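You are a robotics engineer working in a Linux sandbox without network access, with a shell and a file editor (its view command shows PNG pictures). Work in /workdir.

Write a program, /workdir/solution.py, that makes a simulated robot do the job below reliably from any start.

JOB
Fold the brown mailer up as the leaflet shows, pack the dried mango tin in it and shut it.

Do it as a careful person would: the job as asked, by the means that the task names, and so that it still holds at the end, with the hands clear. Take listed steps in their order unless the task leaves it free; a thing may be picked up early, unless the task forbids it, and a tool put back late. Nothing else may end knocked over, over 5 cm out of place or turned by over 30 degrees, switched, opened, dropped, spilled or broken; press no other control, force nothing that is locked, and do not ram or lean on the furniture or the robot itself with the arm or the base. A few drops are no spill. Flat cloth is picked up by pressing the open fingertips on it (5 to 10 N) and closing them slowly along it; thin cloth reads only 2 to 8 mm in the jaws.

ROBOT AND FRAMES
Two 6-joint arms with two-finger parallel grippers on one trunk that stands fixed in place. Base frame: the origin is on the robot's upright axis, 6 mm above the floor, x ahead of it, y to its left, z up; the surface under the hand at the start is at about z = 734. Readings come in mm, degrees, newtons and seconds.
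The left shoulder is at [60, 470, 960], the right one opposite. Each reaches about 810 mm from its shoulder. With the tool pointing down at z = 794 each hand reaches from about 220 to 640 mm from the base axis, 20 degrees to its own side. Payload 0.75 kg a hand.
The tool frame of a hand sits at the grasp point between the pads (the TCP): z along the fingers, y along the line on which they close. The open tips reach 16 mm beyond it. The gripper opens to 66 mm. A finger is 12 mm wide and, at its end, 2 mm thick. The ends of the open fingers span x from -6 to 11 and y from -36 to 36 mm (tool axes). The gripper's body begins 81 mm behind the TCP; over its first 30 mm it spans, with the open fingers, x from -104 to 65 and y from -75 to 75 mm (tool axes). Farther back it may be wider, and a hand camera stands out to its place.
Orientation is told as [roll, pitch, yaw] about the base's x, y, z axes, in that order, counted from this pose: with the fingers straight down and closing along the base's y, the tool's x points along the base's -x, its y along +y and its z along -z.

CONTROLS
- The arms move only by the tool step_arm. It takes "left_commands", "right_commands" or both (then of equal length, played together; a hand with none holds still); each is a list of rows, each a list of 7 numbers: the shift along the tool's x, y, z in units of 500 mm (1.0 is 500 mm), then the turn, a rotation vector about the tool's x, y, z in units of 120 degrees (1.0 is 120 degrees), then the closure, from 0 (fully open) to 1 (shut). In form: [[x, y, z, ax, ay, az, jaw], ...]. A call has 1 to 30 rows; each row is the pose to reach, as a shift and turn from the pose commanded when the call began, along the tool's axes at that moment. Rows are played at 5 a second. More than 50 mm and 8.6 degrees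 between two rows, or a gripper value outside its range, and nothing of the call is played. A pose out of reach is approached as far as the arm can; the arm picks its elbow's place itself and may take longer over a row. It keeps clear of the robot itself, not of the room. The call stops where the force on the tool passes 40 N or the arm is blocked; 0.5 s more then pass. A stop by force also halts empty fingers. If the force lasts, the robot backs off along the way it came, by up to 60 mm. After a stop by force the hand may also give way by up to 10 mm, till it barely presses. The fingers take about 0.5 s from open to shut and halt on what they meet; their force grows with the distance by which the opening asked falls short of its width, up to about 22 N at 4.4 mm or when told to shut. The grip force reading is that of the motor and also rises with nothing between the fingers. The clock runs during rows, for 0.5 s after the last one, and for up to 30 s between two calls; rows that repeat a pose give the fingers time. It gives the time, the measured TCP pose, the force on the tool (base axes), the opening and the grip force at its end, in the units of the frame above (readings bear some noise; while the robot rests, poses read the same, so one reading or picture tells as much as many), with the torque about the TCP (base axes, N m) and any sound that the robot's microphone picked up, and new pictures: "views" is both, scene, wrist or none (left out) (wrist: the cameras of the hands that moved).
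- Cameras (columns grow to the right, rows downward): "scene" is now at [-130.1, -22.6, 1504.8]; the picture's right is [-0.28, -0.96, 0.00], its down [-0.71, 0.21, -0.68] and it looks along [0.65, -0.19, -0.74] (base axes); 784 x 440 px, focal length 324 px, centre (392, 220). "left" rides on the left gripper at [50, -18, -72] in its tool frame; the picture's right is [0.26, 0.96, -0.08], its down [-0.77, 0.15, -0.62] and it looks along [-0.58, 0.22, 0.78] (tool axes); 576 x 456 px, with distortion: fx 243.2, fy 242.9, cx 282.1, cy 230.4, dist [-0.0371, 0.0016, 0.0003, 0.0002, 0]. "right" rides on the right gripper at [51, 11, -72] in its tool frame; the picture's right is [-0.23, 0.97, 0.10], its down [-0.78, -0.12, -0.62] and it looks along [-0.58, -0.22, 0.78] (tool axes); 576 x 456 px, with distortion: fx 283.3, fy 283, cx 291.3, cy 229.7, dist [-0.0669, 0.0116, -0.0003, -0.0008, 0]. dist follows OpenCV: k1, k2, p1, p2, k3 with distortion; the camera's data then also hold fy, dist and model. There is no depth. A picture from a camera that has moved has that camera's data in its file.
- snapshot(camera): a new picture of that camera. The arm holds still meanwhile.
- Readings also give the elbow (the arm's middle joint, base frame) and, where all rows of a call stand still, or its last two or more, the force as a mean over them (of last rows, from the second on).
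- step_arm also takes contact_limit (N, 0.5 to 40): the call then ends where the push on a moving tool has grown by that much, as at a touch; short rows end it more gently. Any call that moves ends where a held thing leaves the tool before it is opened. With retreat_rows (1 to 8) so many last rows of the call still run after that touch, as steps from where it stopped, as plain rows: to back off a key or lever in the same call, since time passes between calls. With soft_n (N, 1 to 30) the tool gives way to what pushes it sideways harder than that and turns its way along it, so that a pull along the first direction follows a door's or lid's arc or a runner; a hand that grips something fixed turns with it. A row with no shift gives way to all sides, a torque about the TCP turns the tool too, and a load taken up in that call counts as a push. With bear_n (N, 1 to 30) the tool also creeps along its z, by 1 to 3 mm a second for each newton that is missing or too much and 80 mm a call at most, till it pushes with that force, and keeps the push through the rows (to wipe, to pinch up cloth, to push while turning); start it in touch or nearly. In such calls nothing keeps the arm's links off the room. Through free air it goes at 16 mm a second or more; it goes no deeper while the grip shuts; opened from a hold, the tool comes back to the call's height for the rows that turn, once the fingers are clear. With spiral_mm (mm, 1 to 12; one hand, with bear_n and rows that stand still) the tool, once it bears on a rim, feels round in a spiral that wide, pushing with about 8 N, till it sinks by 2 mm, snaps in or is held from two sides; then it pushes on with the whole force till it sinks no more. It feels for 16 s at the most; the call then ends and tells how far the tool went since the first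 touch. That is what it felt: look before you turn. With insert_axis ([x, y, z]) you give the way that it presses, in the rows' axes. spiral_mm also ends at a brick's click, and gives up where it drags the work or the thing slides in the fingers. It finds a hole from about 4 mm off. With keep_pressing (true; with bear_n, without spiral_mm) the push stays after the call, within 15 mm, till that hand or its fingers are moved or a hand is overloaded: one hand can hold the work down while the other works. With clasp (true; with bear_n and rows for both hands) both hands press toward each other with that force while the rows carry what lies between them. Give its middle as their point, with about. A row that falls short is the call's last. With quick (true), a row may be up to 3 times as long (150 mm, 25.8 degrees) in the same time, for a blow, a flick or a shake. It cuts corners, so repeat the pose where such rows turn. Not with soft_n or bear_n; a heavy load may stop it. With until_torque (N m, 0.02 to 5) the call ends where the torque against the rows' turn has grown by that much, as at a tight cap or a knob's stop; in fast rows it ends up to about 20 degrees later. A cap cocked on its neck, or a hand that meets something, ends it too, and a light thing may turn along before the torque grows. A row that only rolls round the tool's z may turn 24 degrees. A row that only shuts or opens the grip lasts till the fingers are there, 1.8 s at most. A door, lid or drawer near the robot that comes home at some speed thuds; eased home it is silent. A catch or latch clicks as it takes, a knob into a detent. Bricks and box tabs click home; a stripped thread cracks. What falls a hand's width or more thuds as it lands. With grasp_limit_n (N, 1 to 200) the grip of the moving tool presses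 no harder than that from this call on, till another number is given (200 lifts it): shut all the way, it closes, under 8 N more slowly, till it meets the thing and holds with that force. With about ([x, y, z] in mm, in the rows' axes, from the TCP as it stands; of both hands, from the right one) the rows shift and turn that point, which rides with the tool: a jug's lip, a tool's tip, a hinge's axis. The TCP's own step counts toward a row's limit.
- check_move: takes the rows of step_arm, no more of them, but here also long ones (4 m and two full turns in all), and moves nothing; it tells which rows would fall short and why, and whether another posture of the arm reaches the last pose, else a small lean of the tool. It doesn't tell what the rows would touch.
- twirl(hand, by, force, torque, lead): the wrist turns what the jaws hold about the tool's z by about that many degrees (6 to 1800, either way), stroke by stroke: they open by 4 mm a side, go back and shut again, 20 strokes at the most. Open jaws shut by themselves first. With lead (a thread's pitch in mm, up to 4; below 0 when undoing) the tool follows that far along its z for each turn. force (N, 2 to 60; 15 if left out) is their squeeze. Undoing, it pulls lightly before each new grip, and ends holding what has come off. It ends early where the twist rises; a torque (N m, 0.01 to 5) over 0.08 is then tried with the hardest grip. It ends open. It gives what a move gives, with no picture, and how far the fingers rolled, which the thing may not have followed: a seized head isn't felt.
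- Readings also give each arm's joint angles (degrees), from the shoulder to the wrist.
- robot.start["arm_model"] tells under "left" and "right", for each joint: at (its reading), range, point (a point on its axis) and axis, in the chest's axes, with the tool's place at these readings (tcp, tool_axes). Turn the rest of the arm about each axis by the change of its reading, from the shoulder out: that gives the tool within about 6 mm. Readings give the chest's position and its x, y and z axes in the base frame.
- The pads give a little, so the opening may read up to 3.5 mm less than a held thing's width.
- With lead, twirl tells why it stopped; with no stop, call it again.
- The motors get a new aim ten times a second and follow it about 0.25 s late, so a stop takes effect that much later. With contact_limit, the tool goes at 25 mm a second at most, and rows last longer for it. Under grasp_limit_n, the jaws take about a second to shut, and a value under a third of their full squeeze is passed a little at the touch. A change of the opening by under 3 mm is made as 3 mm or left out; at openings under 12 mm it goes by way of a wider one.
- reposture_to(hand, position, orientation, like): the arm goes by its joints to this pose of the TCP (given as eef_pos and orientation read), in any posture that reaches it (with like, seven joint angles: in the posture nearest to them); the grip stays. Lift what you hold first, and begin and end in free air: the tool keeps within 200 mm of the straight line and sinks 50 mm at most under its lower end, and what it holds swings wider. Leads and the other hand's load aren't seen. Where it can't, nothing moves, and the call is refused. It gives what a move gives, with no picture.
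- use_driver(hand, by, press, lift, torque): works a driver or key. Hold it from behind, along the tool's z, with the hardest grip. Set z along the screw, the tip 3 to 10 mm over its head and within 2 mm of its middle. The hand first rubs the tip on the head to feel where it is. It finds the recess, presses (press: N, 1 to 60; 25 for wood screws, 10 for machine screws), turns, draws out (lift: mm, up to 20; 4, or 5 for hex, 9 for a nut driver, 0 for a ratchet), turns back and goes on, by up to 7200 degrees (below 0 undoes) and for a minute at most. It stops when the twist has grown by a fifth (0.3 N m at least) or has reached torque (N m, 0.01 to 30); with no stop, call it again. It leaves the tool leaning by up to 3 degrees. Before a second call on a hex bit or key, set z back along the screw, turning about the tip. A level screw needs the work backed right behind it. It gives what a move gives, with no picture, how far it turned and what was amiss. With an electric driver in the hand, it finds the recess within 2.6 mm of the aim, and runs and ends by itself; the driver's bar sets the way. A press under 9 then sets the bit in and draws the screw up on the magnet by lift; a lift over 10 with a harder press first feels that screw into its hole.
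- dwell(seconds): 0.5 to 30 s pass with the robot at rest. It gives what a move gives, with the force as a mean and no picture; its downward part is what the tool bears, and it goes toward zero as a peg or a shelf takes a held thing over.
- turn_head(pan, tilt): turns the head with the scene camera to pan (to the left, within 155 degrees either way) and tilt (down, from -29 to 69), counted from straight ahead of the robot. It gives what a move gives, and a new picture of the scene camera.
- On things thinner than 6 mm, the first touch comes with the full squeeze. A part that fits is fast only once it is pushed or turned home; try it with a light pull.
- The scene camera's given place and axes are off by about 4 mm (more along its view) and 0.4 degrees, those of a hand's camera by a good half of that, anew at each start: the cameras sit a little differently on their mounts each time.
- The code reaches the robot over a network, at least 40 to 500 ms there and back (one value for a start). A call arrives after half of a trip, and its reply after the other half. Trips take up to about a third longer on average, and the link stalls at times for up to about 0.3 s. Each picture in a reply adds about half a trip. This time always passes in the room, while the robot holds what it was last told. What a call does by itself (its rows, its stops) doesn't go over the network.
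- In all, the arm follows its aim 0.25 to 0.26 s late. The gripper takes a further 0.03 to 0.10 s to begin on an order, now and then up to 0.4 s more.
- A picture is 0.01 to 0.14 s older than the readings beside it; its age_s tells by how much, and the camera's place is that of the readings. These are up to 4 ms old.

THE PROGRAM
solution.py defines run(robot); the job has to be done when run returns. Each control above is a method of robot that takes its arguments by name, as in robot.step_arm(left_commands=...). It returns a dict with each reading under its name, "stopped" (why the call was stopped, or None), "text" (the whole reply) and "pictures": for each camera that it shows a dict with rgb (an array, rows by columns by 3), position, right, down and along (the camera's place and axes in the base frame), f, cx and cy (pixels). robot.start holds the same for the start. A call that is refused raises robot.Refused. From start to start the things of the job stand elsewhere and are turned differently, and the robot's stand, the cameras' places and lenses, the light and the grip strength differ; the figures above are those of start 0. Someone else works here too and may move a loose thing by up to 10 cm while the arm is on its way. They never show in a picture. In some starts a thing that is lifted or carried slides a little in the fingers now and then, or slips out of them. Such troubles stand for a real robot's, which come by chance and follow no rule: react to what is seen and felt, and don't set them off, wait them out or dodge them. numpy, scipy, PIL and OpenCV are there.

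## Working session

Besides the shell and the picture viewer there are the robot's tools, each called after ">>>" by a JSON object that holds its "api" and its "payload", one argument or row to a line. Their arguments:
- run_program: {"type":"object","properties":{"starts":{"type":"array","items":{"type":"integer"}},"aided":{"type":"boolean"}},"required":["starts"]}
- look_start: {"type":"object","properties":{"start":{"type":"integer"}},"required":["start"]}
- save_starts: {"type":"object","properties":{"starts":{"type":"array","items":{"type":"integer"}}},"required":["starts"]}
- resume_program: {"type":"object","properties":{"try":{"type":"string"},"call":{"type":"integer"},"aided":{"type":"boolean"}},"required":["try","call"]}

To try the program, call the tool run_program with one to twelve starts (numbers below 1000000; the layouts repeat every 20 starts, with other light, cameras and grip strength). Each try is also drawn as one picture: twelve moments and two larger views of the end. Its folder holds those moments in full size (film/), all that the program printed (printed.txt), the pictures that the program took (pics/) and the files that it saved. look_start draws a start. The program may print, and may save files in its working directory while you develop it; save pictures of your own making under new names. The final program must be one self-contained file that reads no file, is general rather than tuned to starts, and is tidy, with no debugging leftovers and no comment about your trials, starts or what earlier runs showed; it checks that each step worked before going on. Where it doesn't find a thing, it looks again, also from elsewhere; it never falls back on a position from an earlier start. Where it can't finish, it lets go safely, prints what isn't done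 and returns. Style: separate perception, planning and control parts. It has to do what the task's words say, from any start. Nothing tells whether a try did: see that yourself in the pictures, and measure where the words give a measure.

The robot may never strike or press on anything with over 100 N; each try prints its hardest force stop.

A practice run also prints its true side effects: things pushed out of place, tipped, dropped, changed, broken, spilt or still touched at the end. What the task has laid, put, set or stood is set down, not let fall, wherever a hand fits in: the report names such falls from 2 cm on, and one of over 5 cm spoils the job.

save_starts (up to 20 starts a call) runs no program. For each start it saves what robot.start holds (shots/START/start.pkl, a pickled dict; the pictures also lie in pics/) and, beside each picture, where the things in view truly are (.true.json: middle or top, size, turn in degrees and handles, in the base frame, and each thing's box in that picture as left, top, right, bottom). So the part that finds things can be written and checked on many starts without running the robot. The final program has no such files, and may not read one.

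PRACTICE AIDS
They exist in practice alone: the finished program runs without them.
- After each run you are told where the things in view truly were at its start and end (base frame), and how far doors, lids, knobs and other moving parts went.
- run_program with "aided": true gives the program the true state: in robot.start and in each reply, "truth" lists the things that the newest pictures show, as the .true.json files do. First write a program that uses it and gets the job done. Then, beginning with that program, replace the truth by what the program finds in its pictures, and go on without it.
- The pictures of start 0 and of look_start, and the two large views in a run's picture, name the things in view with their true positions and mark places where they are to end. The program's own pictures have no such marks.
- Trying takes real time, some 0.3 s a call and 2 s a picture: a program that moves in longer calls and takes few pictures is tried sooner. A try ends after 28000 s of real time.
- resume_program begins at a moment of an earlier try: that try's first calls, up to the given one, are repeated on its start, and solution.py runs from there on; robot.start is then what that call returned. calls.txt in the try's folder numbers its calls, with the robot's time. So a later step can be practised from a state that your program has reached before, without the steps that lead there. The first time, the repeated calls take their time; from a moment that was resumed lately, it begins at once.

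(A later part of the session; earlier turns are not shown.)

```bash
cd /workdir && cat src/55_choose.py src/60_control.py
```

```text
# ======================================================================================
# Planning: choosing among poses and places.  A cost of 0 is roomy; one of 100 is tight.
# ======================================================================================
BLANK_MIDDLE, LID_MIDDLE = 55 * Y, 165 * Y
WORK_X, TIN_CLEAR_OF_DECK = 390., DECK_EDGE + 78
NO_POINTS = np.zeros((0, 3))
RAISED_FIRST = MOVED_BY[EDGE_PANEL, PANEL['front']] | MOVED_BY[EDGE_PANEL, PANEL['back']]


def lack(distance, margin):
    return np.maximum(margin - distance, 0) ** 2


def squared(mailer):
    """The mailer midway between the arms, at the nearest quarter turn."""
    yaw = mailer.yaw - wrap(mailer.yaw, 90)
    return mailer.placed(WORK_X, -65 * cos(yaw), yaw)


def remoteness(mailer, goal):
    miss = np.r_[(mailer.world(BLANK_MIDDLE) - goal.world(BLANK_MIDDLE))[:2], wrap(mailer.yaw - goal.yaw)]
    return norm(miss / [25, 15, 4]) ** 2


def thinned(points, spacing=10):
    return points[np.unique(np.round(points / spacing), axis=0, return_index=True)[1]]


def body(hand, pose):
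    return hand_points(hand, round(pose.gap)) @ pose.R.T + pose.p


def strain(hand, p, R):
    """The cost of nearing the joints' limits, a straight wrist or a straight arm."""
    q, spare = solve_joints(hand, p, R)
    room = np.minimum(q - JOINT_LOW, JOINT_HIGH - q)
    return lack(room * [1, 2, 1, .5, 1, 1], 15).sum(-1) + lack(abs(q[..., 4]), 18) + lack(spare, 15)


def crowding(hand, pose, points, margin, fingers=True):
    """The cost of a hand's nearing these points."""
    points = (points - pose.p) @ pose.R
    points = points[(abs(points - [-20, 0, -125]) < np.add([88, 76, 125], margin)).all(1)]
    boxes = hand_boxes(hand, round(pose.gap))[0 if fingers else 8:]
    nearest = box_distance(points, boxes).min(initial=margin)
    return lack(nearest, margin) + 20 * lack(nearest, 6)


def slid(mailer, shift, yaw):
    """The mailer shifted, and turned about the middle of its blank."""
    turned = mailer.placed(0, 0, mailer.yaw + yaw)
    return mailer.placed(*(mailer.world(BLANK_MIDDLE) + shift - turned.world(BLANK_MIDDLE))[:2], turned.yaw)


class Planner:
    def __init__(self, belief):
        self.belief = belief

    def tin_points(self, place=None):
        place = self.belief.tin if place is None else place
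        if place is None:
            return NO_POINTS
        return on_table(place, self.belief.x[2], grid(np.linspace(-.5, .5, 7), [-.5, 0, .5], [0, .5, 1]) * TIN)

    def room(self, hand, pose):
        """The cost of a hand's nearing the table, the robot's deck or the leaflet."""
        points, height, site = body(hand, pose), self.belief.x[2], self.belief.site
        cost = lack(points[32:, 2].min() - height, 12) + lack(box_distance(points, DECK).min(), 20)
        return cost + (lack(site.from_leaflet(points, height).min(), 25) if site else 0)

    def effort(self, hand, poses):
        return max(strain(hand, pose.p, pose.R) + self.room(hand, pose) for pose in poses)

    def footing(self, mailer):
        """The cost of the mailer's nearing the leaflet or the table's edge."""
        site, rim = self.belief.site, mailer.locate(EDGE_PANEL[::4], EDGE_POINT[::4])
        inland = site.inland(rim)
        return (lack(site.from_leaflet(rim, mailer.origin[2]).min(), 20) + lack(inland, 20).mean() / 20
                + lack(inland[EDGE_PANEL[::4] == 0].min(), 20) / 10)

    def route(self, hand, start, goal, obstacles):
        """Poses between which the arm can swing by its joints from start to goal."""
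        lifts = np.multiply([(0, 0, 0), (0, 0, 45), (0, 70, 20), (0, 20, 100), (-45, 0, 85), (0, 100, 160)], [1, SIDE[hand], 1])
        stops = [shifted(pose, lift) for pose in (start, goal) for lift in lifts]

        @lru_cache(maxsize=None)
        def leg(first, second):
            a, b, total = stops[first], stops[second], 0
            (qa, _), (qb, _) = solve_joints(hand, a.p, a.R), solve_joints(hand, b.p, b.R)
            for share in np.linspace(0, 1, int(norm(b.p - a.p) / 15 + norm(qb - qa) / 15) + 2)[1:-1]:
                chain = Chain(hand, qa + (qb - qa) * share)
                pose = Pose(chain.tip, chain.R, a.gap + (b.gap - a.gap) * share)
                total += (self.room(hand, pose) + crowding(hand, pose, obstacles, 20) + 1
                          + lack(body(hand, pose)[:, 2].min() - self.belief.x[2], 12))
            return total + strain(hand, b.p, b.R) / 10 * (first != second)

        last = len(lifts)
        way = min(([0, i, last + k, last] for i, k in product(range(last), repeat=2)),
                  key=lambda way: sum(map(leg, way, way[1:])) + 3 * len(set(way)))
        return [stops[k] for k in dict.fromkeys(way)][1:]

    def detour(self, hand, start, goal):
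        """A low path for the tin, in the mailer's frame, that keeps off the tray, the leaflet and the deck."""
        mailer, middle = self.belief.mailer, blend(start, goal, .5)
        card = thinned(mailer.surface(), 15)
        card = card[card[:, 2] > mailer.origin[2] + 12]

        def cost(way):
            poses = [blend(a, b, share) for a, b in zip(way, way[1:]) for share in (.2, .5, .8)] + way[1:2]
            tips = np.array([pose.p for pose in poses])
            gaps = (self.belief.site.from_leaflet(tips, mailer.origin[2]), tips[:, 0] - DECK_EDGE,
                    norm(tips[:, None, :2] - card[:, :2], axis=-1).min(1, initial=80))
            return sum(self.effort(hand, [pose]) for pose in poses) + lack(np.array(gaps), 80).sum() + norm(way[1].p - middle.p) / 5

        shifts = grid(*[np.arange(-120, 121, 30)] * 2, [0])
        return [in_mailer(pose, mailer) for pose in min(([start, shifted(middle, shift), goal] for shift in shifts), key=cost)]

    def holder(self, hand, spots, states, other_poses):
        """How to press on one of these spots, clear of the other hand and of the card as it moves."""
        mailer = states[0]
        other = thinned(np.vstack([body(OTHER[hand], in_world(pose, mailer)) for pose in other_poses]))
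        card = thinned(np.vstack([state.surface() for state in states] + [self.tin_points()]))
        card = card[card[:, 2] > mailer.origin[2] + 10]

        def cost(pose):
            pose = in_world(pose, mailer)
            return (self.effort(hand, [pose, shifted(pose, HOVER * Z)]) + crowding(hand, pose, other, 30) / 4
                    + crowding(hand, pose, card, 16) / 2)

        options = [Pose(np.r_[spot, CARD + 1], attitude(hand, -mailer.yaw, lean, back), 0, -HOLD * Z)
                   for spot, lean, back in product(spots, (40, 30, 20, 10, 0), (0, 15))]
        return min(options, key=cost)

    def turning_place(self, goal):
        """The blank's state at the place nearest to goal where it has room to turn to the goal's yaw."""
        yaws = wrap(self.belief.mailer.yaw - goal.yaw) * np.linspace(0, 1, 9)

        def cost(shift):
            return norm(shift) / 3 + max(map(self.footing, [goal] + [slid(goal, shift, yaw) for yaw in yaws]))

        return slid(goal, min(grid(np.arange(-75, 151, 25), np.arange(-150, 151, 25), [0]), key=cost), 0)

    def drag(self, goal):
        """The next stroke that slides the flat blank toward goal: a spot for each hand, and the blank's states."""
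        mailer, goal = self.belief.mailer, self.turning_place(goal)
        shift, yaw = goal.world(BLANK_MIDDLE) - mailer.world(BLANK_MIDDLE), wrap(goal.yaw - mailer.yaw)
        spots = np.vstack([grid([-60, 0, 60], [-84, -30, 30, 83, 135, 195], [CARD + 1]),
                           grid([-112, 112], [-81, -30, 30, 81], [CARD + 1]), grid([-98, 98], [165], [CARD + 1])])
        apart, options = norm(spots[:, None] - spots, axis=-1), []
        soles = np.array([norm(PANELS[k].outline - spot[:2], axis=1).mean() for k, spot in zip(panel_at(spots), spots)])
        slip = ((soles[:, None] + soles) / (apart + 1)) ** 2
        for share, angle in product((1, .5, 0), {np.clip(yaw, -most, most) for most in (65, 45, 25, 0)}):
            states = [slid(mailer, shift * share * t, angle * t) for t in np.linspace(0, 1, 13)]
            lagging = [slid(mailer, shift * share * t, angle * t / 2) for t in (.25, .5, .75, 1)]
            cost = max(map(self.footing, states + lagging)) - share * norm(shift) - 2.5 * abs(angle)
            single = {hand: np.array([self.effort(hand, [drag_pose(hand, state, spot) for state in states[::6]])
                                      + sum(lack(self.belief.site.inland(state.world(spot)), 35) for state in states[::4])
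                                      for spot in spots]) for hand in HANDS}
            y = np.array([state.world(spots)[:, 1] for state in states])
            pairs = (single['left'][:, None] + single['right'] + lack((y[:, :, None] - y[:, None]).min(0), 80)
                     + lack(apart, 170) / 50 + slip * (abs(angle) + 10) * 2)
            left, right = np.unravel_index(pairs.argmin(), pairs.shape)
            options.append((cost + pairs.min(), {'left': spots[left], 'right': spots[right]}, states))
            for hand in HANDS if angle == 0 else ():
                alone = single[hand] + norm(spots - BLANK_MIDDLE, axis=1) / 20
                options.append((cost + alone.min() + 30, {hand: spots[alone.argmin()]}, states))
        return min((option for option in options if norm(option[2][-1].state - mailer.state) > 1),
                   key=lambda option: option[0])[1:]

    def cramp(self, mailer, trials, tin, enough=np.inf):
        """The cost of taking the trial poses where the mailer lies, summed till it is enough."""
        rim = mailer.locate(EDGE_PANEL, EDGE_POINT)
        cost = (remoteness(mailer, squared(mailer)) + self.footing(mailer) + lack(rim[RAISED_FIRST, 0].min() - DECK_EDGE, 25)
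                + lack(norm(rim[::4, None] - tin, axis=-1).min(initial=25), 25))
        if mailer['back'] < 40:
            cost += lack(self.belief.site.inland(mailer.world(LID_MIDDLE)), 30) + lack(abs(self.overhang(mailer)), 38)
        for hand, pose in trials:
            if cost < enough:
                pose = in_world(pose, mailer)
                cost += (self.effort(hand, [shifted(pose, dx * X) for dx in (-8, 8)]) + crowding(hand, pose, tin, 25)) / 3
        return cost

    def overhang(self, mailer):
        """How far the end of the flat lid lies beyond the table's edge."""
        return -self.belief.site.inland(mailer.world(272 * Y))

    def station(self, mailer, trials, tin=NO_POINTS, least=np.inf):
        """The cost and the state of the mailer's best place for these trials; no state if none costs under least."""
        home, best = squared(mailer), None
        for yaw in (0, -8, 8, -16, 16, -24, 24):
            poses = trials(slid(home, 0, yaw))
            for shift in sorted(grid(np.arange(-90, 121, 15), np.arange(-120, 121, 20), [0]), key=norm):
                state = slid(home, shift, yaw)
                if remoteness(state, home) < least and (cost := self.cramp(state, poses, tin, least)) < least:
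                    least, best = cost, state
        return least, best

    def crosswise_station(self):
        """Where the flat blank should lie: with its lid toward one arm and its front toward the other."""
        mailer = self.belief.mailer
        options = [self.station(mailer.placed(0, 0, yaw), crosswise_trials) for yaw in (0, 180)]
        return min(options, key=lambda option: option[0] + abs(wrap(option[1].yaw - mailer.yaw)) / 3)[1]

    def lengthwise_stations(self):
        """Where the tray will lie, with its front toward the robot, for each of the later steps; with their trials."""
        tray = self.belief.mailer.bent(WALLS_UP).placed(0, 0, -90)
        steps = [partial(ear_trials, ear) for ear in EARS] + [partial(*pair) for pair in product((side_trials, wing_trials), (-1, 1))]
        return [(self.station(tray, trials)[1], trials) for trials in steps + [lid_trials]]

    def roomier_station(self, trials):
        """A place for the tray that is clearly better for these trials than where it lies, or None."""
        mailer, tin = self.belief.mailer, self.tin_points()
        state = self.station(mailer, trials, tin, self.cramp(mailer, trials(mailer), tin) - 30)[1]
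        return state if state and remoteness(mailer, state) > .5 else None

    def tin_grips(self, places):
        """The ways of holding the tin at each of these places in turn, cheapest first: cost, hand, poses."""
        options = []
        for hand, flip, lean in product(HANDS, (0, 180), (-20, 0, 10, 20, 30)):
            poses = [tin_grip(hand, place + flip * Z, self.belief.x[2], lean) for place in places]
            rolls = [solve_joints(hand, pose.p, pose.R)[0][5] for pose in poses]
            cost = self.effort(hand, poses + [shifted(pose, 70 * Z) for pose in poses])
            options.append((cost + abs(lean) / 5 + np.abs(rolls).max() / 30 + lack(-np.ptp(rolls), -150), hand, flip, lean))
        return min(options)

    def packing_grip(self, pose):
        """The hand and its grip, in the mailer's frame, for a tin that is to go from this pose to the middle of the tray."""
        mailer = self.belief.mailer
        card = thinned(mailer.surface())

        def cost(option):
            hand, grip = option
            poses = [in_world(step, mailer) for step in (grip, stray_grip(grip, pose))]
            return self.effort(hand, poses) + sum(crowding(hand, step, card, 15, False) + 20 * step.R[2, 2] for step in poses)

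        return min(((hand, tray_grip(hand, mailer, flip, lean)) for hand, flip, lean in product(HANDS, (0, 180), range(-30, 31, 10))),
                   key=cost)

    def parking(self, stations):
        """A place for the tin, out of the way of the work at these stations and handy for packing; None if it is there."""
        site, tin, height = self.belief.site, self.belief.tin, self.belief.x[2]
        states = [self.belief.mailer] + [state for state, _ in stations]
        box = states[-1].place
        busy = [slid(a, (b.world(BLANK_MIDDLE) - a.world(BLANK_MIDDLE)) * t, wrap(b.yaw - a.yaw) * r).surface()
                for a, b in zip(states[:2], states[1:]) for t, r in grid(np.linspace(0, 1, 4), np.linspace(0, 1, 7))]
        for state, trials in stations:
            busy += [state.surface()] + [body(hand, in_world(pose, state)) for hand, pose in trials(state)]
        busy = thinned(np.vstack(busy), 25)
        busy = busy[busy[:, 2] < height + 70]

        def hindrance(place):
            near = box_distance((busy - np.r_[place[:2], height]) @ about(Z, place[2]), TIN_BOX).min()
            return lack(near, 40) / 4 + lack(site.from_leaflet(tin_corners(place, height), height).min(), 30)

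        def handling(place):
            return min(self.tin_grips([place, box + flip * Z])[0] for flip in (0, 180))

        least, best = hindrance(tin) + handling(tin) - 50, None
        places = grid(np.arange(TIN_CLEAR_OF_DECK, 620, 25), np.arange(-500, 501, 25), tin[2] + np.arange(-90, 90, 22.5))
        stretch = np.min([np.maximum(norm((places - at)[:, :2], axis=1), norm((tin - at)[:2])) for at in SHOULDER.values()], 0)
        places = places[(site.inland(places) > 40) & (norm((places - box)[:, :2], axis=1) > 220) & (stretch <= max(stretch.min(), 650))]
        costs = np.array([hindrance(place) + lack(site.inland(tin_corners(place, height)).min(), 45) / 4
                          + norm((place - tin) / [25, 25, 15]) for place in places])
        for k in np.argsort(costs)[:150]:
            if costs[k] < least and (cost := costs[k] + handling(places[k]) + self.tin_grips([tin, places[k]])[0]) < least:
                least, best = cost, places[k]
        return best


def drag_pose(hand, mailer, spot):
    return Pose(mailer.world(spot), attitude(hand, lean=35), 0, -12 * Z)


def crosswise_trials(mailer):
    """The farthest poses that creasing the tuck and raising the walls ask for."""
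    front, back = hand_at(mailer, -Y), hand_at(mailer, Y)
    return [(back, spatula(back, Y, 280 * Y)), (back, overfold_path(back, Hinge(FLAT, 'back', 24))[-1]),
            (front, spatula(front, -Y, -125 * Y)), (front, overfold_path(front, Hinge(FLAT, 'front', 24))[-1]),
            (back, spatula(back, Y, 276 * Y, lean=18)), (front, Pose(LID_MIDDLE, attitude(front, -mailer.yaw, 40)))]


def ear_trials(ear, mailer):
    hand = hand_at(mailer, ear[1] * X)
    return [(hand, pose) for pose in ear_path(hand, mailer, ear)[:-1:4]]


def side_trials(side, mailer):
    hand = hand_at(mailer, side * X)
    return [(hand, loosen_path(hand, side)[0]), (hand, rolling_paths(hand, side)[3][-1]), (hand, seat_path(hand, side)[0]),
            (OTHER[hand], clamp_path(OTHER[hand], mailer, -side)[3]), (OTHER[hand], wall_pinch(OTHER[hand], mailer, 10))]


def wing_trials(side, mailer):
    hand = hand_at(mailer, side * X)
    return [(hand, pose) for pose in wing_path(hand, mailer, side)[0][::13]] + [(OTHER[hand], prop_path(OTHER[hand], -side)[0])]


def lid_trials(mailer):
    hand = 'left' if mailer.origin[1] > 0 else 'right'
    return [(hand, pose) for pose in shutting_path(hand, mailer)[::3] + pressing_path(hand)[-1:]]


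def drag_paths(spots, states):
    """Each hand presses on its spot, pulls along against the table's friction and keeps the blank taut."""
    paths, middle = {}, np.mean(list(spots.values()), 0)
    for hand, spot in spots.items():
        paths[hand] = [drag_pose(hand, b, spot)._replace(
            push=4 * unit(b.world(spot) - a.world(spot)) + b.axes @ unit(spot - middle) * 1.5 - 12 * Z)
            for a, b in zip(states, states[1:])]
    return paths


# ======================================================================================
# Control
# ======================================================================================
JOINT_STIFFNESS = np.array([60, 275, 275, 78, 110, 10.4]) * 1000 * RAD
JOINT_SAG = np.array([0, -1.18, -.12, 0, 0, 0])
JOINT_FRICTION = np.array([.08, .85, .33, .2, .2, .2])
FIRM_PUSH = 17.5
ROWS_PER_CALL, ROW_TURN = 30, 5.6


def tool_axes(orientation):
    return Rotation.from_euler('xyz', orientation, degrees=True).as_matrix() * [-1, 1, -1]


def read_joints(reply, hand):
    return np.delete(np.array(reply[hand + '_joint angles'], float), 2)


def blend(a, b, share):
    return Pose(a.p + (b.p - a.p) * share, turn(turn_between(a.R, b.R) * share) @ a.R,
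                a.gap + (b.gap - a.gap) * share, a.push + (b.push - a.push) * share)


class Drive:
    """Turns the wanted joint angles of one soft arm into the rows that bring it there."""

    def __init__(self, hand, reply):
        self.hand, self.gap = hand, float(reply[hand + '_width'])
        self.anchor(reply)
        self.assume(self.q + .8 * JOINT_SAG)

    def assume(self, q):
        """Note that the robot's own aim is the pose of these joint angles."""
        chain = Chain(self.hand, q)
        self.sent = chain.tcp, chain.R

    def anchor(self, reply):
        self.q, self.push = read_joints(reply, self.hand), np.zeros(3)
        self.sense = self.load = np.zeros(6)
        self.sent = np.array(reply[self.hand + '_eef_pos'], float), tool_axes(reply[self.hand + '_orientation'])

    def realign(self, reply):
        """In free air the arm rests where it is wanted; if not, the robot holds another aim than the one sent."""
        q = read_joints(reply, self.hand)
        wanted, found = Chain(self.hand, self.q), Chain(self.hand, q)
        astray = norm(found.tip - wanted.tip) > 9 or norm(turn_between(wanted.R, found.R)) > 2.5
        if astray:
            self.q = q
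            self.assume(q + JOINT_SAG + JOINT_FRICTION * self.sense)
        return astray

    def rows(self, steps):
        """Each joint is told to go farther by its sag, its share of the push and, unless it bears firmly, its friction."""
        (p, R), rows = self.sent, []
        for q, self.gap, self.push in steps:
            load = Chain(self.hand, q).levers @ self.push / JOINT_STIFFNESS
            self.sense = np.clip(self.sense + (q + load - self.q - self.load) / .06, -1, 1)
            self.sense *= norm(self.push) < FIRM_PUSH
            self.q, self.load = q, load
            self.assume(q + JOINT_SAG + JOINT_FRICTION * self.sense + load)
            rows.append(np.r_[(self.sent[0] - p) @ R / 500, turn_between(R, self.sent[1]) @ R / 120,
                              np.clip(1 - self.gap / OPEN, 0, 1)].tolist())
        return rows


class Arms:
    """Moves the true fingertips, as the belief places them."""

    def __init__(self, robot, belief):
        self.robot, self.belief, self.reply = robot, belief, robot.start
        self.drives = {hand: Drive(hand, robot.start) for hand in HANDS}
        self.clicks = 0

    def aim(self, hand):
        drive = self.drives[hand]
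        return Pose(*self.belief.true_pose(hand, drive.q), drive.gap, drive.push)

    def actual(self, hand):
        return Pose(*self.belief.true_pose(hand, read_joints(self.reply, hand)), self.reply[hand + '_width'])

    def joints(self, hand, pose, near=None):
        """The joint readings at which the hand truly has this pose."""
        p, R = pose.p, pose.R
        for _ in range(3):
            q, spare = solve_joints(hand, p, R)
            if near is not None:
                q = min(q, flipped_wrist(q), key=lambda option: abs(option - near).sum())
            error = self.belief.arm_error(hand, q)
            p, R = pose.p - error[:3], turn(-error[3:]) @ pose.R
        if spare < 0:
            raise Setback(f'out of reach of the {hand} arm')
        return q

    def move(self, paths, stride=30, twist=ROW_TURN, **options):
        """Go through poses on straight lines, the hands in step; stride and twist are per row."""
        poses = {hand: self.aim(hand) for hand in paths}
        joints = {hand: self.drives[hand].q for hand in paths}
        steps = {hand: [] for hand in paths}
        for k in range(max(map(len, paths.values()))):
            legs = {hand: (poses[hand], path[min(k, len(path) - 1)]) for hand, path in paths.items()}
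            count = 1 + int(max(max(norm(b.p - a.p) / stride, norm(turn_between(a.R, b.R)) / twist,
                                    norm(b.push - a.push) / 4, abs(b.gap - a.gap) / 20)
                                for a, b in legs.values()))
            for (hand, (a, b)), i in product(legs.items(), range(count)):
                poses[hand] = pose = blend(a, b, (i + 1) / count)
                joints[hand] = self.joints(hand, pose, joints[hand])
                steps[hand].append((joints[hand], pose.gap, pose.push))
        self.play(steps, **options)

    def swing(self, routes, retries=2):
        """Go through free air by the joints; a route lists joint angles with openings."""
        steps = {hand: [] for hand in routes}
        for hand, route in routes.items():
            q, gap = self.drives[hand].q, self.drives[hand].gap
            for goal, goal_gap in route:
                links = [Chain(hand, q + (goal - q) * share) for share in np.linspace(0, 1, 9)]
                count = 1 + int(8 * max(max(norm(b.tcp - a.tcp) / 32, norm(turn_between(a.R, b.R)) / ROW_TURN,
                                            abs(goal - q).max() / 120) for a, b in zip(links, links[1:])))
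                steps[hand] += [(q + (goal - q) * share, gap + (goal_gap - gap) * share, np.zeros(3))
                                for share in np.arange(1, count + 1) / count]
                q, gap = goal, goal_gap
        self.play(steps)
        astray = {hand: route[-1:] for hand, route in routes.items() if self.drives[hand].realign(self.reply)}
        if astray and not retries:
            raise Setback('an arm does not arrive')
        if astray:
            self.swing(astray, retries - 1)

    def bears(self, hand):
        """Whether something holds the fingertips up from where the motors would take them."""
        drive = self.drives[hand]
        return Chain(hand, read_joints(self.reply, hand)).tip[2] - Chain(hand, drive.q + drive.load).tip[2] > 2.5

    def land(self, poses):
        """Lower the fingertips till they bear on what lies at these poses, and learn their height from it."""
        depths = dict.fromkeys(poses, 4)
        while max(depths.values()) < 20:
            self.move({hand: [shifted(pose, -depths[hand] * Z)] for hand, pose in poses.items()}, stride=9)
            floating = [hand for hand in poses if not self.bears(hand)]
            if not floating:
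                for hand, pose in poses.items():
                    if self.actual(hand).p[2] > pose.p[2] + 10:
                        raise Setback(f'the {hand} hand came down on something')
                for hand, height in [(hand, pose.p[2] - self.belief.x[2]) for hand, pose in poses.items()]:
                    self.belief.touch(hand, read_joints(self.reply, hand), height)
                return
            depths.update({hand: depths[hand] + 3 for hand in floating})
        raise Setback('the fingers found nothing to bear on')

    def pictures(self):
        self.play({hand: [(drive.q, drive.gap, drive.push)] for hand, drive in self.drives.items()}, views='both')
        return self.reply

    def play(self, steps, pause=0, laden=False, **options):
        """Send the steps in as few calls as may be, and carry on where a call ends early for a harmless reason."""
        length = max(map(len, steps.values())) + pause
        steps = {hand: rows + rows[-1:] * (length - len(rows)) for hand, rows in steps.items()}
        first = 0
        while first < length:
            for hand, rows in steps.items():
                options[hand + '_commands'] = copy(self.drives[hand]).rows(rows[first:first + ROWS_PER_CALL])
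            try:
                self.reply = self.robot.step_arm(**options)
            except self.robot.Refused as refusal:
                raise Setback(f'a move was refused ({refusal})') from refusal
            self.clicks += str(self.reply.get('heard')).count('click')
            reason = self.reply['stopped']
            short = re.search(r'out of reach.*?row (\d+).*?(?:short by ([\d.]+) mm|$)', self.reply['text'], re.M)
            last = re.search(r'row (\d+)', reason) if reason else short
            played = int(last.group(1)) if last else ROWS_PER_CALL
            for hand, rows in steps.items():
                self.drives[hand].rows(rows[first:first + played])
            wanted = {hand: (drive.q, drive.gap, drive.push) for hand, drive in self.drives.items()}
            for hand in HANDS if reason else ():
                self.drives[hand].anchor(self.reply)
            first += played
            if reason and 'left the tool' in reason and not laden:
                self.play({hand: [(self.drives[hand].q * (1 - share) + q * share, gap, push * share) for share in (.25, .5, .75, 1)]
                           for hand, (q, gap, push) in wanted.items()})
            elif reason or short and float(short.group(2) or 99) > 9:
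                raise Setback(f'the move was {reason or "out of reach"}')
```

```bash
cd /workdir && cat src/70_job.py | head -260
```

```text
# ======================================================================================
# The job
# ======================================================================================
class Job:
    def __init__(self, robot):
        self.robot, self.belief = robot, Belief()
        self.arms, self.eyes, self.plan = Arms(robot, self.belief), Eyes(self.belief), Planner(self.belief)
        self.locked, self.parked, self.crosswise = set(), False, None

    @property
    def mailer(self):
        return self.belief.mailer

    def look(self, outcome=None):
        return self.eyes.track(self.arms.pictures(), outcome or {})

    def travel(self, goals, mailer=None):
        routes = {}
        for hand, goal in goals.items():
            other = OTHER[hand]
            obstacles = [body(other, goals.get(other, self.arms.aim(other))), self.plan.tin_points(), (mailer or self.mailer).surface()]
            poses = self.plan.route(hand, self.arms.aim(hand), goal, np.vstack(obstacles))
            routes[hand] = [(self.arms.joints(hand, pose), pose.gap) for pose in poses]
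        self.arms.swing(routes)

    def make_way(self, hand, poses):
        """Send the other hand to rest if this one would come near it in these poses."""
        other = OTHER[hand]
        if min(SIDE[hand] * (pose.p - self.arms.aim(other).p)[1] for pose in poses) < 165:
            self.travel({other: rest_pose(other)})

    def follow(self, paths, **options):
        """Move along paths that are given in the mailer's frame."""
        mailer = self.mailer
        self.arms.move({hand: [in_world(pose, mailer) for pose in path] for hand, path in paths.items()}, **options)

    def approach(self, poses):
        before = self.mailer
        self.travel({hand: in_world(pose, before) for hand, pose in poses.items()})
        self.look()
        if norm((self.mailer.state - before.state)[:4] * [1, 1, 0, 3]) > 20:
            raise Setback('the mailer has been moved')

    def touch_down(self, poses):
        self.approach({hand: shifted(pose, HOVER * Z) for hand, pose in poses.items()})
        self.arms.land({hand: in_world(pose, self.mailer) for hand, pose in poses.items()})
        self.follow({hand: [pose._replace(push=pose.push / 2), pose] for hand, pose in poses.items()})

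    def lift_off(self, hands, height=HOVER):
        self.arms.move({hand: [shifted(self.arms.aim(hand), rise * Z) for rise in (2, height)] for hand in hands})

    def search(self, find):
        """With the hands drawn back, look from one viewpoint after another till find succeeds on the pictures."""
        for k, (pan, tilt, ahead) in enumerate(VIEWPOINTS, 1):
            self.travel({hand: shifted(rest_pose(hand), ahead * X) for hand in HANDS})
            self.robot.turn_head(pan=pan, tilt=tilt)
            try:
                return find(self.arms.pictures())
            except Setback:
                if k == len(VIEWPOINTS):
                    raise
            finally:
                if pan:
                    self.robot.turn_head(pan=0, tilt=VIEWPOINTS[0][1])

    def survey(self):
        for hand in HANDS:
            find_fingers(View(hand, self.robot.start, self.belief), self.belief, self.robot.start)
        self.search(self.eyes.survey)
        self.crosswise = self.plan.crosswise_station()

    def find_tin(self):
        try:
            self.eyes.locate_tin(self.arms.pictures())
        except Setback:
            self.search(self.eyes.locate_tin)

    def pick_tin(self, hand, flip, lean, goal):
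        place = self.belief.tin
        self.make_way(hand, [tin_grip(hand, spot, self.belief.x[2], lean) for spot in (place, goal)])
        self.travel({hand: shifted(tin_grip(hand, place + flip * Z, self.belief.x[2], lean), 60 * Z)})
        for height in (54, 49, 44):
            self.eyes.locate_tin(self.arms.pictures())
            if self.belief.tin is None or norm(miss := wrap(self.belief.tin - place, np.array([1e4, 1e4, 180]))) > 30:
                raise Setback('the tin has been moved')
            self.belief.tin = place = place + miss
            grip = tin_grip(hand, place + flip * Z, self.belief.x[2], lean)
            self.arms.move({hand: [shifted(grip, height * Z)]})
            if norm(miss) < 4:
                break
        self.grasp_tin(hand, grip)
        if place[0] < TIN_CLEAR_OF_DECK - 8:
            self.draw_tin_out(hand, shifted(self.arms.aim(hand), (TIN_CLEAR_OF_DECK - place[0]) * X))

    def grasp_tin(self, hand, grip):
        """Centre the open jaws just over the tin, which they clear by little; come down and shut them."""
        self.belief.tin, aim, across = None, grip, grip.R[:, 1]
        for height in (38, 36, 34, 32):
            self.arms.move({hand: [shifted(aim, -height * grip.R[:, 2])]}, stride=6)
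            lag = (self.arms.actual(hand).p - grip.p) @ across
            aim = shifted(aim, -.8 * lag * across)
            if abs(lag) < 1.2:
                break
        self.arms.move({hand: [aim]}, stride=6)
        if self.arms.actual(hand).p[2] > grip.p[2] + 8:
            raise Setback('a finger came down on the tin')
        self.arms.move({hand: [aim._replace(gap=0)]}, pause=2)
        if not self.holds_tin(hand):
            raise Setback('the tin is not in the fingers')

    def draw_tin_out(self, hand, pose):
        """Slide the tin from under the robot's deck before it is lifted; wag it if it sticks."""
        for force, wag in [(3, 0), (7, 8)] + [(9, -12), (9, 16)] * 5:
            self.arms.move({hand: [Pose(pose.p + wag * Y, about(Z, wag) @ pose.R, 0, force * (X - Z / 2))]}, stride=6)
            if self.arms.actual(hand).p[0] > pose.p[0] - 8:
                return
        raise Setback('the tin is stuck under the deck')

    def holds_tin(self, hand):
        return self.arms.aim(hand).gap < 50 < self.arms.actual(hand).gap < 60

    def park_tin(self):
        place = self.plan.parking([(self.crosswise, crosswise_trials)] + self.plan.lengthwise_stations())
        self.parked = place is None
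        if self.parked:
            return
        _, hand, flip, lean = self.plan.tin_grips([self.belief.tin, place])
        self.pick_tin(hand, flip, lean, place)
        down = tin_grip(hand, place + flip * Z, self.belief.x[2], lean)._replace(gap=0)
        self.carry(hand, self.plan.detour(hand, shifted(self.arms.aim(hand), 16 * Z), shifted(down, 16 * Z)), stride=20)
        self.set_tin_down(hand, down)
        self.belief.tin, self.parked = place, True

    def set_tin_down(self, hand, pose):
        self.arms.move({hand: [pose._replace(push=-6 * Z)]}, stride=6)
        self.arms.move({hand: [pose._replace(gap=OPEN)]}, pause=2)
        self.arms.move({hand: [shifted(self.arms.aim(hand), 50 * Z)]}, stride=12)

    def drag_blank(self):
        spots, states = self.plan.drag(self.crosswise)
        own = self.mailer.unplaced()
        self.touch_down({hand: Pose(spot, self.mailer.axes.T @ drag_pose(hand, own, spot).R, 0, -12 * Z)
                         for hand, spot in spots.items()})
        self.arms.move(drag_paths(spots, [self.mailer.placed(*state.origin[:2], state.yaw) for state in states]), stride=15)
        self.belief.reset([0, 1, 3], states[-1].place, [8, 8, 4])
        self.lift_off(spots)

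    def work(self, hand, path, holder, **options):
        self.follow({hand: path, OTHER[hand]: braced(holder, path)}, **options)

    def prise_lid(self):
        """With the other hand holding the blank down, prise the flat lid up so that it stays off the table."""
        hand = hand_at(self.mailer, Y)
        for attempt, (lean, force) in enumerate(((18, 8), (22, 8), (14, 9), (20, 10))):
            slide, lift, leave = prise_paths(hand, lean, force)
            if attempt:
                self.touch_down({hand: slide[0]})
                holder = in_mailer(self.arms.aim(OTHER[hand]), self.mailer)
            else:
                holder = self.plan.holder(OTHER[hand], [(0, 10)], [self.mailer], slide + lift[-1:])
                self.touch_down({hand: slide[0], OTHER[hand]: holder})
            for path, stride in ((slide[1:], 3), (lift, 10), (leave, 25)):
                self.work(hand, path, holder, stride=stride)
            self.belief.loosen(5, 2)
            self.look(LID_UP)
            if lid_height(self.mailer) > LID_CLEAR:
                break
        self.lift_off(HANDS)

    def bend_lid(self):
        """Bend the lid up by its tuck, which is creased or juts out beyond the table."""
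        hand = hand_at(self.mailer, Y)
        path = bending_path(hand, self.mailer, *((186, -9) if self.mailer['tuck'] < 30 else (148, 3)))
        holder = self.plan.holder(OTHER[hand], [(0, 10)], [self.mailer], path)
        self.travel({hand: in_world(shifted(path[0], 25 * Z), self.mailer)})
        self.touch_down({OTHER[hand]: holder})
        self.work(hand, path, holder, stride=6)
        self.lift_off([OTHER[hand]])

    def crease_tuck(self):
        flat = self.mailer.bent({'back': 0, 'lid': 0})
        hinge = Hinge(flat, 'tuck', 0)
        hand = hand_at(self.mailer, Y)
        fold = fold_path(hand, hinge, 33, 25, 125, gap=40)
        holder = self.plan.holder(OTHER[hand], [LID_MIDDLE[:2]], [flat.bent({'tuck': 125})], fold[::2])
        self.approach({hand: spatula(hand, Y, hinge.at(65, 15)), OTHER[hand]: shifted(holder, 50 * Z)})
        self.follow({hand: [spatula(hand, Y, hinge.at(radius, 0) + 7 * Z) for radius in (60, 32)]}, stride=12)
        self.follow({OTHER[hand]: [shifted(holder, 0), holder]}, stride=10)
        self.work(hand, fold, holder, stride=4)
        self.work(hand, [spatula(hand, Y, hinge.at(33, 80, 2)), spatula(hand, Y, hinge.at(70, 25))], holder)
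        self.lift_off([OTHER[hand]], 50)

    def raise_walls(self):
        hinges = [Hinge(FLAT, name, 24) for name in ('front', 'back')]
        (front, back), (a, b) = hinges, [hand_at(self.mailer, hinge.out) for hinge in hinges]
        if self.mailer['back'] < 40:
            path = [spatula(a, -Y, front.at(radius, 0) + 3 * Z) for radius in (68, 46)] + fold_path(a, front, 45, 12, 26, gap=OPEN)
            path += fold_path(a, front, 41, 45, 130, gap=40) + overfold_path(a, front)[:1]
            holder = self.plan.holder(b, [(24, 18)], [self.mailer.bent({'front': angle}) for angle in (90, 140)], path[::2])
            self.travel({a: in_world(shifted(path[0], 12 * Z), self.mailer)})
            seesaw = self.plan.holder(b, [(24, 128)], [self.mailer], path[:1])
            self.touch_down({b: seesaw})
            self.follow({a: path[:2]}, stride=6)
            self.follow({b: [shifted(seesaw, 30 * Z), shifted(holder, HOVER * Z), shifted(holder, 0), holder]}, stride=12)
            self.work(a, path[2:], holder, stride=3.5)
            self.belief.expect({'front': EARS_TOUCH}, 3)
            self.lift_off([b])
            path = chain_path(b, self.mailer)
            self.travel({b: in_world(shifted(path[0], HOVER * Z), self.mailer)})
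            self.follow({b: path}, stride=10)
            self.belief.expect({'front': 141, 'back': 98, 'lid': 10}, 4.5)
            self.belief.expect({('front ear', side): -12 for side in (-1, 1)}, 4.5)
            self.belief.loosen(8, 3)
            self.look()
            self.follow({b: fold_path(b, back, WALL_RADIUS, 100, EARS_TOUCH)}, stride=3.5)
        else:
            self.approach({hand: spatula(hand, hinge.out, hinge.at(110, 15), AJAR) for hand, hinge in zip((a, b), hinges)})
            self.follow({hand: fold_path(hand, hinge, WALL_RADIUS, 60, EARS_TOUCH) for hand, hinge in zip((a, b), hinges)}, stride=3.5)
        self.follow({hand: overfold_path(hand, hinge) for hand, hinge in zip((a, b), hinges)}, stride=2, pause=8)
        self.follow({hand: [spatula(hand, hinge.out, hinge.at(radius, angle, 3), AJAR) for radius, angle in ((37, 125), (37, 90), (60, 35), (110, 20))]
                     for hand, hinge in zip((a, b), hinges)})

    def pinch_front(self, hand, lean):
        self.approach({hand: shifted(wall_pinch(hand, self.mailer, lean), 45 * Z)._replace(gap=40)})
        pinch = wall_pinch(hand, self.mailer, lean)
        self.follow({hand: [pinch._replace(gap=40), pinch]}, stride=10, pause=2)
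        if not .5 < self.arms.actual(hand).gap < 6:
            raise Setback('the front wall is not in the fingers')
        return pinch

    def place_tray(self, goal):
        """Slide and turn the mailer by its front wall."""
        def grips(hand, lean):
            pinch, start = wall_pinch(hand, self.mailer, lean), self.mailer
            return [in_world(pinch, start.placed(*(start.origin + (goal.origin - start.origin) * share)[:2],
                                                 start.yaw + wrap(goal.yaw - start.yaw) * share))
                    for share in np.linspace(0, 1, 7)]

        hand, lean = min(product(HANDS, (10, 0, 20, -10)), key=lambda way: self.plan.effort(way[0], grips(*way)))
        self.make_way(hand, grips(hand, lean))
        self.pinch_front(hand, lean)
        path = grips(hand, lean)
        self.arms.move({hand: path + [path[-1]._replace(gap=40)]}, stride=10, twist=4)
        self.lift_off([hand], 45)
        self.belief.reset([0, 1, 3], goal.place, [8, 8, 4])

    def turn_tray(self):
        self.place_tray(self.plan.station(self.mailer.placed(0, 0, -90), partial(ear_trials, EARS[0]), self.plan.tin_points())[1])

    def fold_ear(self, ear):
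        hand = hand_at(self.mailer, ear[1] * X)
        path = ear_path(hand, self.mailer, ear)
        holder = self.plan.holder(OTHER[hand], [(-25 * ear[1], -10)], [self.mailer], path[-3:])
        self.travel({hand: in_world(path[0], self.mailer)})
        self.touch_down({OTHER[hand]: holder})
        self.work(hand, ear_path(hand, self.mailer, ear)[:-1], holder, stride=5)
        self.work(hand, ear_path(hand, self.mailer, ear)[-1:], holder, stride=10)
        self.lift_off([OTHER[hand]], 60)

    def loosen_side(self, side):
```

```bash
cd /workdir && cat src/70_job.py | tail -n +261; cat src/80_run.py; cat dev/mk.sh; cat dev/full.py; cat dev/brief.py
```

```text
        hand = hand_at(self.mailer, side * X)
        path = loosen_path(hand, side)
        self.travel({hand: in_world(shifted(path[0], 10 * Z), self.mailer)})
        pinch = self.pinch_front(OTHER[hand], 10)
        self.follow({OTHER[hand]: [tilted(pinch, side)], hand: path[:1]}, stride=8)
        self.follow({hand: path[1:2]}, stride=10)
        self.follow({OTHER[hand]: [pinch, pinch._replace(push=-HOLD * Z)], hand: path[1:3]}, stride=8)
        self.work(hand, path[3:], pinch._replace(push=-HOLD * Z), stride=6)
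        self.follow({OTHER[hand]: [pinch, pinch._replace(gap=40)]})
        self.lift_off([OTHER[hand]], 45)

    def roll_side(self, side):
        hand = hand_at(self.mailer, side * X)
        other = OTHER[hand]
        self.approach({hand: shifted(standing_path(hand, self.mailer, side)[0], 10 * Z),
                       other: clamp_path(other, self.mailer, -side)[0]})
        *clamp, firm, easy, free, away = [in_world(pose, self.mailer) for pose in clamp_path(other, self.mailer, -side)]
        self.arms.move({other: clamp + [firm]}, stride=5)
        self.belief.loosen(5, 4)
        self.look({'back': 91})
        tip, roll, rock, stroke, leave = rolling_paths(hand, side)
        self.arms.clicks = 0
        self.work(hand, standing_path(hand, self.mailer, side), in_mailer(firm, self.mailer), stride=7)
        self.work(hand, tip, in_mailer(firm, self.mailer), stride=4, twist=3)
        self.arms.move({other: [easy]})
        self.belief.expect({('front ear', side): 89, ('back ear', side): 89}, 1.5)
        self.belief.expect({('outer', side): 87, ('top', side): 76, ('inner', side): self.mailer['inner', side] + 8}, 4.5)
        self.belief.loosen(10, 7)
        self.look()
        for path in (roll, rock, rock):
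            self.work(hand, path, in_mailer(easy, self.mailer), stride=4, twist=3, pause=2)
            if closed := 7 < self.arms.actual(hand).gap < 11:
                break
        if closed:
            self.follow({hand: stroke}, stride=1.5, grasp_limit_n=10)
            self.follow({hand: stroke[-1:]}, pause=3, grasp_limit_n=6)
        self.arms.move({other: [free, away, shifted(away, 40 * SIDE[other] * Y)]}, stride=12)
        if not closed:
            raise Setback('the side wall does not close round its ears')
        self.follow({hand: leave}, stride=10, grasp_limit_n=200)

    def seat_side(self, side):
        hand = hand_at(self.mailer, side * X)
        path = seat_path(hand, side)
        self.approach({hand: path[0]})
        self.follow({hand: path}, stride=6, pause=6)
        self.lift_off([hand])
        if not self.arms.clicks:
            raise Setback('the tabs do not click into their slots')
        self.locked.add(side)

    def fold_wing(self, side):
        hand = hand_at(self.mailer, side * X)
        landing, holder = prop_path(OTHER[hand], -side)
        self.travel({hand: in_world(shifted(wing_path(hand, self.mailer, side)[0][0], 15 * side * X), self.mailer)})
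        self.touch_down({OTHER[hand]: landing})
        self.follow({OTHER[hand]: [holder]}, twist=3)
        self.belief.expect({'lid': min(self.mailer['lid'], -20)}, 4.5)
        self.look()
        sweep, leave = wing_path(hand, self.mailer, side)
        self.work(hand, sweep, holder, stride=5)
        self.work(hand, leave, holder, stride=12)
        self.follow({OTHER[hand]: [landing]}, twist=4)
        self.lift_off([OTHER[hand]], 65)

    def carry(self, hand, path, **options):
        self.follow({hand: path}, laden=True, **options)
        if not self.holds_tin(hand):
            raise Setback('the tin has slipped from the fingers')

    def pack_tin(self):
        box = self.mailer.place
        (_, hand, flip, lean), way = min((self.plan.tin_grips([self.belief.tin, box + way * Z]), way) for way in (0, 180))
        self.pick_tin(hand, flip, lean, box)
        held = shifted(self.arms.aim(hand), 16 * Z)
        path = packing_path(tray_grip(hand, self.mailer, way + flip, lean), np.sign(self.mailer.local(held.p)[0]))
        self.put_tin_in(hand, self.plan.detour(hand, held, in_world(path[0], self.mailer)) + path[1:2], path)

    def straighten_tin(self):
        """Take the tin from where it has come to lie in or on the tray, and put it in properly."""
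        pose, self.belief.tin_at_tray = self.belief.tin_at_tray, None
        hand, grip = self.plan.packing_grip(pose)
        take = stray_grip(grip, pose)
        above = Pose(take.p - 50 * take.R[:, 2], about(X, 9) @ take.R, OPEN)
        self.make_way(hand, [in_world(take, self.mailer)])
        self.approach({hand: above})
        self.grasp_tin(hand, in_world(take, self.mailer))
        self.put_tin_in(hand, [Pose(take.p + 60 * Z, above.R, 0)], packing_path(grip, -SIDE[hand]))

    def nudge_tin(self):
        """Slide the tin off the wall while the other hand holds the tray."""
        pose, self.belief.tin_at_tray = self.belief.tin_at_tray, None
        side = 1 if pose[0] > 0 else -1
        hand = hand_at(self.mailer, side * X)
        clamp, path = clamp_path(OTHER[hand], self.mailer, -side)[:3], nudging_path(hand, pose)
        self.approach({hand: shifted(path[0], 45 * Z), OTHER[hand]: clamp[0]})
        self.follow({OTHER[hand]: clamp}, stride=8)
        self.follow({hand: [shifted(path[0], 0)] + path}, stride=5, pause=3)
        self.follow({hand: [shifted(path[1], 45 * Z)], OTHER[hand]: clamp[::-1]}, stride=10)

    def put_tin_in(self, hand, way, path):
        """Carry the tin this way to above the tray and down the path; if that fails, set it down beside the tray."""
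        try:
            self.carry(hand, way + path[2:3], stride=20)
            self.look()
            self.carry(hand, path[2:], stride=8)
            if self.arms.actual(hand).p[2] > self.mailer.world(path[-1].p)[2] + 15:
                raise Setback('the tin does not go down into the tray')
        except Setback:
            if 50 < self.arms.actual(hand).gap < 60:
                inside = abs(self.mailer.local(self.arms.actual(hand).p)[0]) < 30
                self.carry(hand, path[2 * inside:0:-1] + path[1::-1], stride=12)
                self.set_tin_down(hand, shifted(self.arms.aim(hand), -16 * Z))
            raise
        self.follow({hand: [path[-1]._replace(gap=63, push=0 * Z)]}, pause=2)
        self.follow({hand: [pose._replace(gap=63) for pose in path[-2:0:-1]]}, stride=12)

    def shut_lid(self):
        hand = min(HANDS, key=lambda hand: self.plan.effort(hand, [in_world(pose, self.mailer) for pose in shutting_path(hand, self.mailer)]))
        self.approach({hand: shutting_path(hand, self.mailer)[0]})
        path = shutting_path(hand, self.mailer)
        self.follow({hand: path[:-2]}, stride=4, twist=3)
        self.belief.loosen(4, 2)
        self.look({'lid': max(self.mailer['lid'], 45), 'tuck': 122})
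        if self.mailer['lid'] < 30 or self.mailer['tuck'] < 100:
            raise Setback('the lid does not follow the fingers')
        self.follow({hand: path[-3:] + pressing_path(hand)}, stride=4, twist=3, pause=8)
        self.lift_off([hand], 40)

    def blank_lies_straight(self):
        present, best = (self.plan.cramp(state, crosswise_trials(state), NO_POINTS) for state in (self.mailer, self.crosswise))
        miss = remoteness(self.mailer, self.crosswise)
        return miss < 1 or miss < 25 and present < best + (120 if lid_height(self.mailer) > 10 else 15)

    def undone(self):
        """The steps that are still to do, in their order."""
        mailer = self.mailer
        faces_robot = abs(wrap(mailer.yaw + 90)) < 45
        if self.belief.tin is None and self.belief.tin_at_tray is None:
            yield Step('find the tin', self.find_tin)
        if not self.parked:
            yield Step('put the tin aside', self.park_tin)
        if min(mailer['front'], mailer['back']) < (40 if faces_robot else 62):
            if mailer['front'] < 40 and not self.blank_lies_straight():
                yield Step('lay the blank straight', self.drag_blank)
            if mailer['tuck'] < 30 and mailer['back'] < 30:
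                if lid_height(mailer) < LID_CLEAR:
                    yield Step('get the lid off the table', self.bend_lid if self.plan.overhang(mailer) > 0 else self.prise_lid, LID_UP)
                yield Step('crease the tuck', self.crease_tuck, {'tuck': 65})
            elif lid_height(mailer) < 11:
                yield Step('bend the lid up', self.bend_lid, LID_UP)
            yield Step('raise the front and back walls', self.raise_walls, WALLS_UP)
        if not faces_robot:
            yield Step('turn the tray to face the robot', self.turn_tray)
        for ear in EARS:
            if mailer[ear] < 68:
                yield Step(f'fold {called(*ear)} in', partial(self.fold_ear, ear), {ear: 88}, partial(ear_trials, ear))
        for side in sorted({-1, 1} - self.locked):
            name, panels = called('side', side), [('outer', side), ('top', side), ('inner', side)]
            if mailer['outer', side] < 5:
                yield Step(f'get {name} off the table', partial(self.loosen_side, side), dict(zip(panels, (12, 6, 6))),
                           partial(side_trials, side))
            if mailer['outer', side] < 80:
                yield Step(f'roll {name} over', partial(self.roll_side, side), dict.fromkeys(['back'] + panels, 90),
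                           partial(side_trials, side))
            yield Step(f'press {name} home', partial(self.seat_side, side))
        for side in (-1, 1):
            if mailer['wing', side] < 76:
                yield Step(f'fold {called("wing", side)}', partial(self.fold_wing, side), {('wing', side): 88},
                           partial(wing_trials, side))
        if self.belief.tin_at_tray is None:
            yield Step('pack the tin', self.pack_tin, trials=lid_trials)
        elif not lies_packed(self.belief.tin_at_tray):
            yield Step('lay the tin straight in the tray', self.nudge_tin if lies_against_wall(self.belief.tin_at_tray) else self.straighten_tin)
        if mailer['lid'] < 85:
            yield Step('shut the lid', self.shut_lid, {'lid': 91, 'tuck': 89})

    def back_off(self):
        """Let go, and draw the fingers out the way they point."""
        for hand in HANDS:
            pose = self.arms.actual(hand)
            if pose.p[2] < self.belief.x[2] + 135:
                free = pose._replace(gap=OPEN if pose.gap > 1 else 0)
                with suppress(Setback):
                    self.arms.move({hand: [free, shifted(free, 15 * Z - 50 * pose.R[:, 2])]}, stride=12, grasp_limit_n=200)

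    def inspect(self, outcome):
        hoped = self.mailer.bent(outcome)
        focus = hoped.world(BLANK_MIDDLE * (hoped['back'] < 40)) * [1, .7, 1]
        for _ in range(3):
            try:
                self.travel({hand: watch_pose(hand, focus) for hand in HANDS}, hoped)
                break
            except Setback:
                self.back_off()
        self.belief.loosen(4, 2, 3)
        for side in self.locked:
            self.belief.expect(locked_side(side), .3)
        try:
            self.look(outcome)
        except Setback:
            self.belief.loosen(10, 5, 8)
            self.search(partial(self.eyes.track, outcome=outcome))

    def complete(self):
        tries = Counter()
        while step := next(self.undone(), None):
            tries[step.name] += 1
            if tries[step.name] > ATTEMPTS:
                return
            self.attempt(step)

    def attempt(self, step):
        if step.trials and (goal := self.plan.roomier_station(step.trials)):
            self.attempt(Step(f'make room to {step.name}', partial(self.place_tray, goal)))
        try:
            step.action()
        except Setback as setback:
            print(f'Trying to {step.name}: {setback}.')
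            self.back_off()
        self.inspect(step.outcome)


ATTEMPTS = 12
VIEWPOINTS = [(0, 52, 0), (-25, 48, 90), (25, 48, -30), (0, 60, 160)]
LID_CLEAR = 17.
Step = namedtuple('Step', 'name action outcome trials', defaults=({}, None))


def lid_height(mailer):
    return Hinge(mailer, 'tuck', 0).centre[2]


def locked_side(side):
    return dict.fromkeys(['front', 'back'] + [(name, side) for name in ('front ear', 'back ear', 'outer', 'top', 'inner')], 90)


def called(part, side):
    return f'the {"left" if side < 0 else "right"} {part}'


def run(robot):
    job = Job(robot)
    try:
        job.survey()
        job.complete()
    except Setback as setback:
        print(f'Giving up: {setback}.')
        job.back_off()
    with suppress(Setback):
        job.travel({hand: rest_pose(hand) for hand in HANDS})
    undone = [step.name for step in job.undone()] if job.belief.site else ['find the mailer, and all that follows']
    print('Not done: ' + '; '.join(undone) + '.' if undone else 'The mailer is folded, packed and shut.')
#!/bin/bash
# usage: mk.sh [run call] < experiment
cd /workdir/dev; (cat ../src/*.py truth.py harness.py; if [ -n "$1" ]; then echo "RESUME=('$1',$2)"; else echo RESUME=None; fi; cat -) > ../solution.py; python3 -c "exec(open('../solution.py').read())"
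ATTEMPTS=7
def main(j):
    if not RESUME: j.survey()
    j.complete()
    print('\nSTEP END',[s.name for s in j.undone()])
# brief.py K : one line of steps per run, with failures
import sys,glob,re
for d in sorted(glob.glob('/workdir/runs/*'))[-int(sys.argv[1]):]:
    out=[]
    for l in open(d+'/printed.txt'):
        if l.startswith('STEP END'): out.append('\n   END '+l[9:80].strip())
        elif l.startswith('STEP'):
            w=l.split(); out.append(' '+w[1]+''.join(x[:3].capitalize() for x in w[3:] if x not in('the','to','and','in','off','over'))[:9])
        elif l.startswith('Trying'): out.append('[FAIL '+l.split(': ',1)[1].strip().replace('the ','')[:75]+']')
        elif 'LOOK FAILED' in l: out.append('[LOOK]')
        elif 'thud' in l or 'left the tool' in l: out.append('['+l.strip()[:70]+']')
        elif 'WRONG' in l:
            w=[x for x in l.split('WRONG')[1].split() if not re.match(r'[ti][-+]',x)]
            if w: out.append('[WRONG '+' '.join(w)+']')
        elif 'Error' in l or 'Setback' in l or l.startswith(('Giving','Not done','The mailer is')): out.append('\n   '+l.strip()[:200])
    print('==',d.split('/')[-1],''.join(out))
```

```bash
cd /workdir && mkdir -p backup && cp -r src backup/src_ctx_$(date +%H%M) && cat src/*.py > solution.py && python3 -c "exec(open('solution.py').read())" && wc solution.py
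```

```text
  2233  13699 113382 solution.py
```

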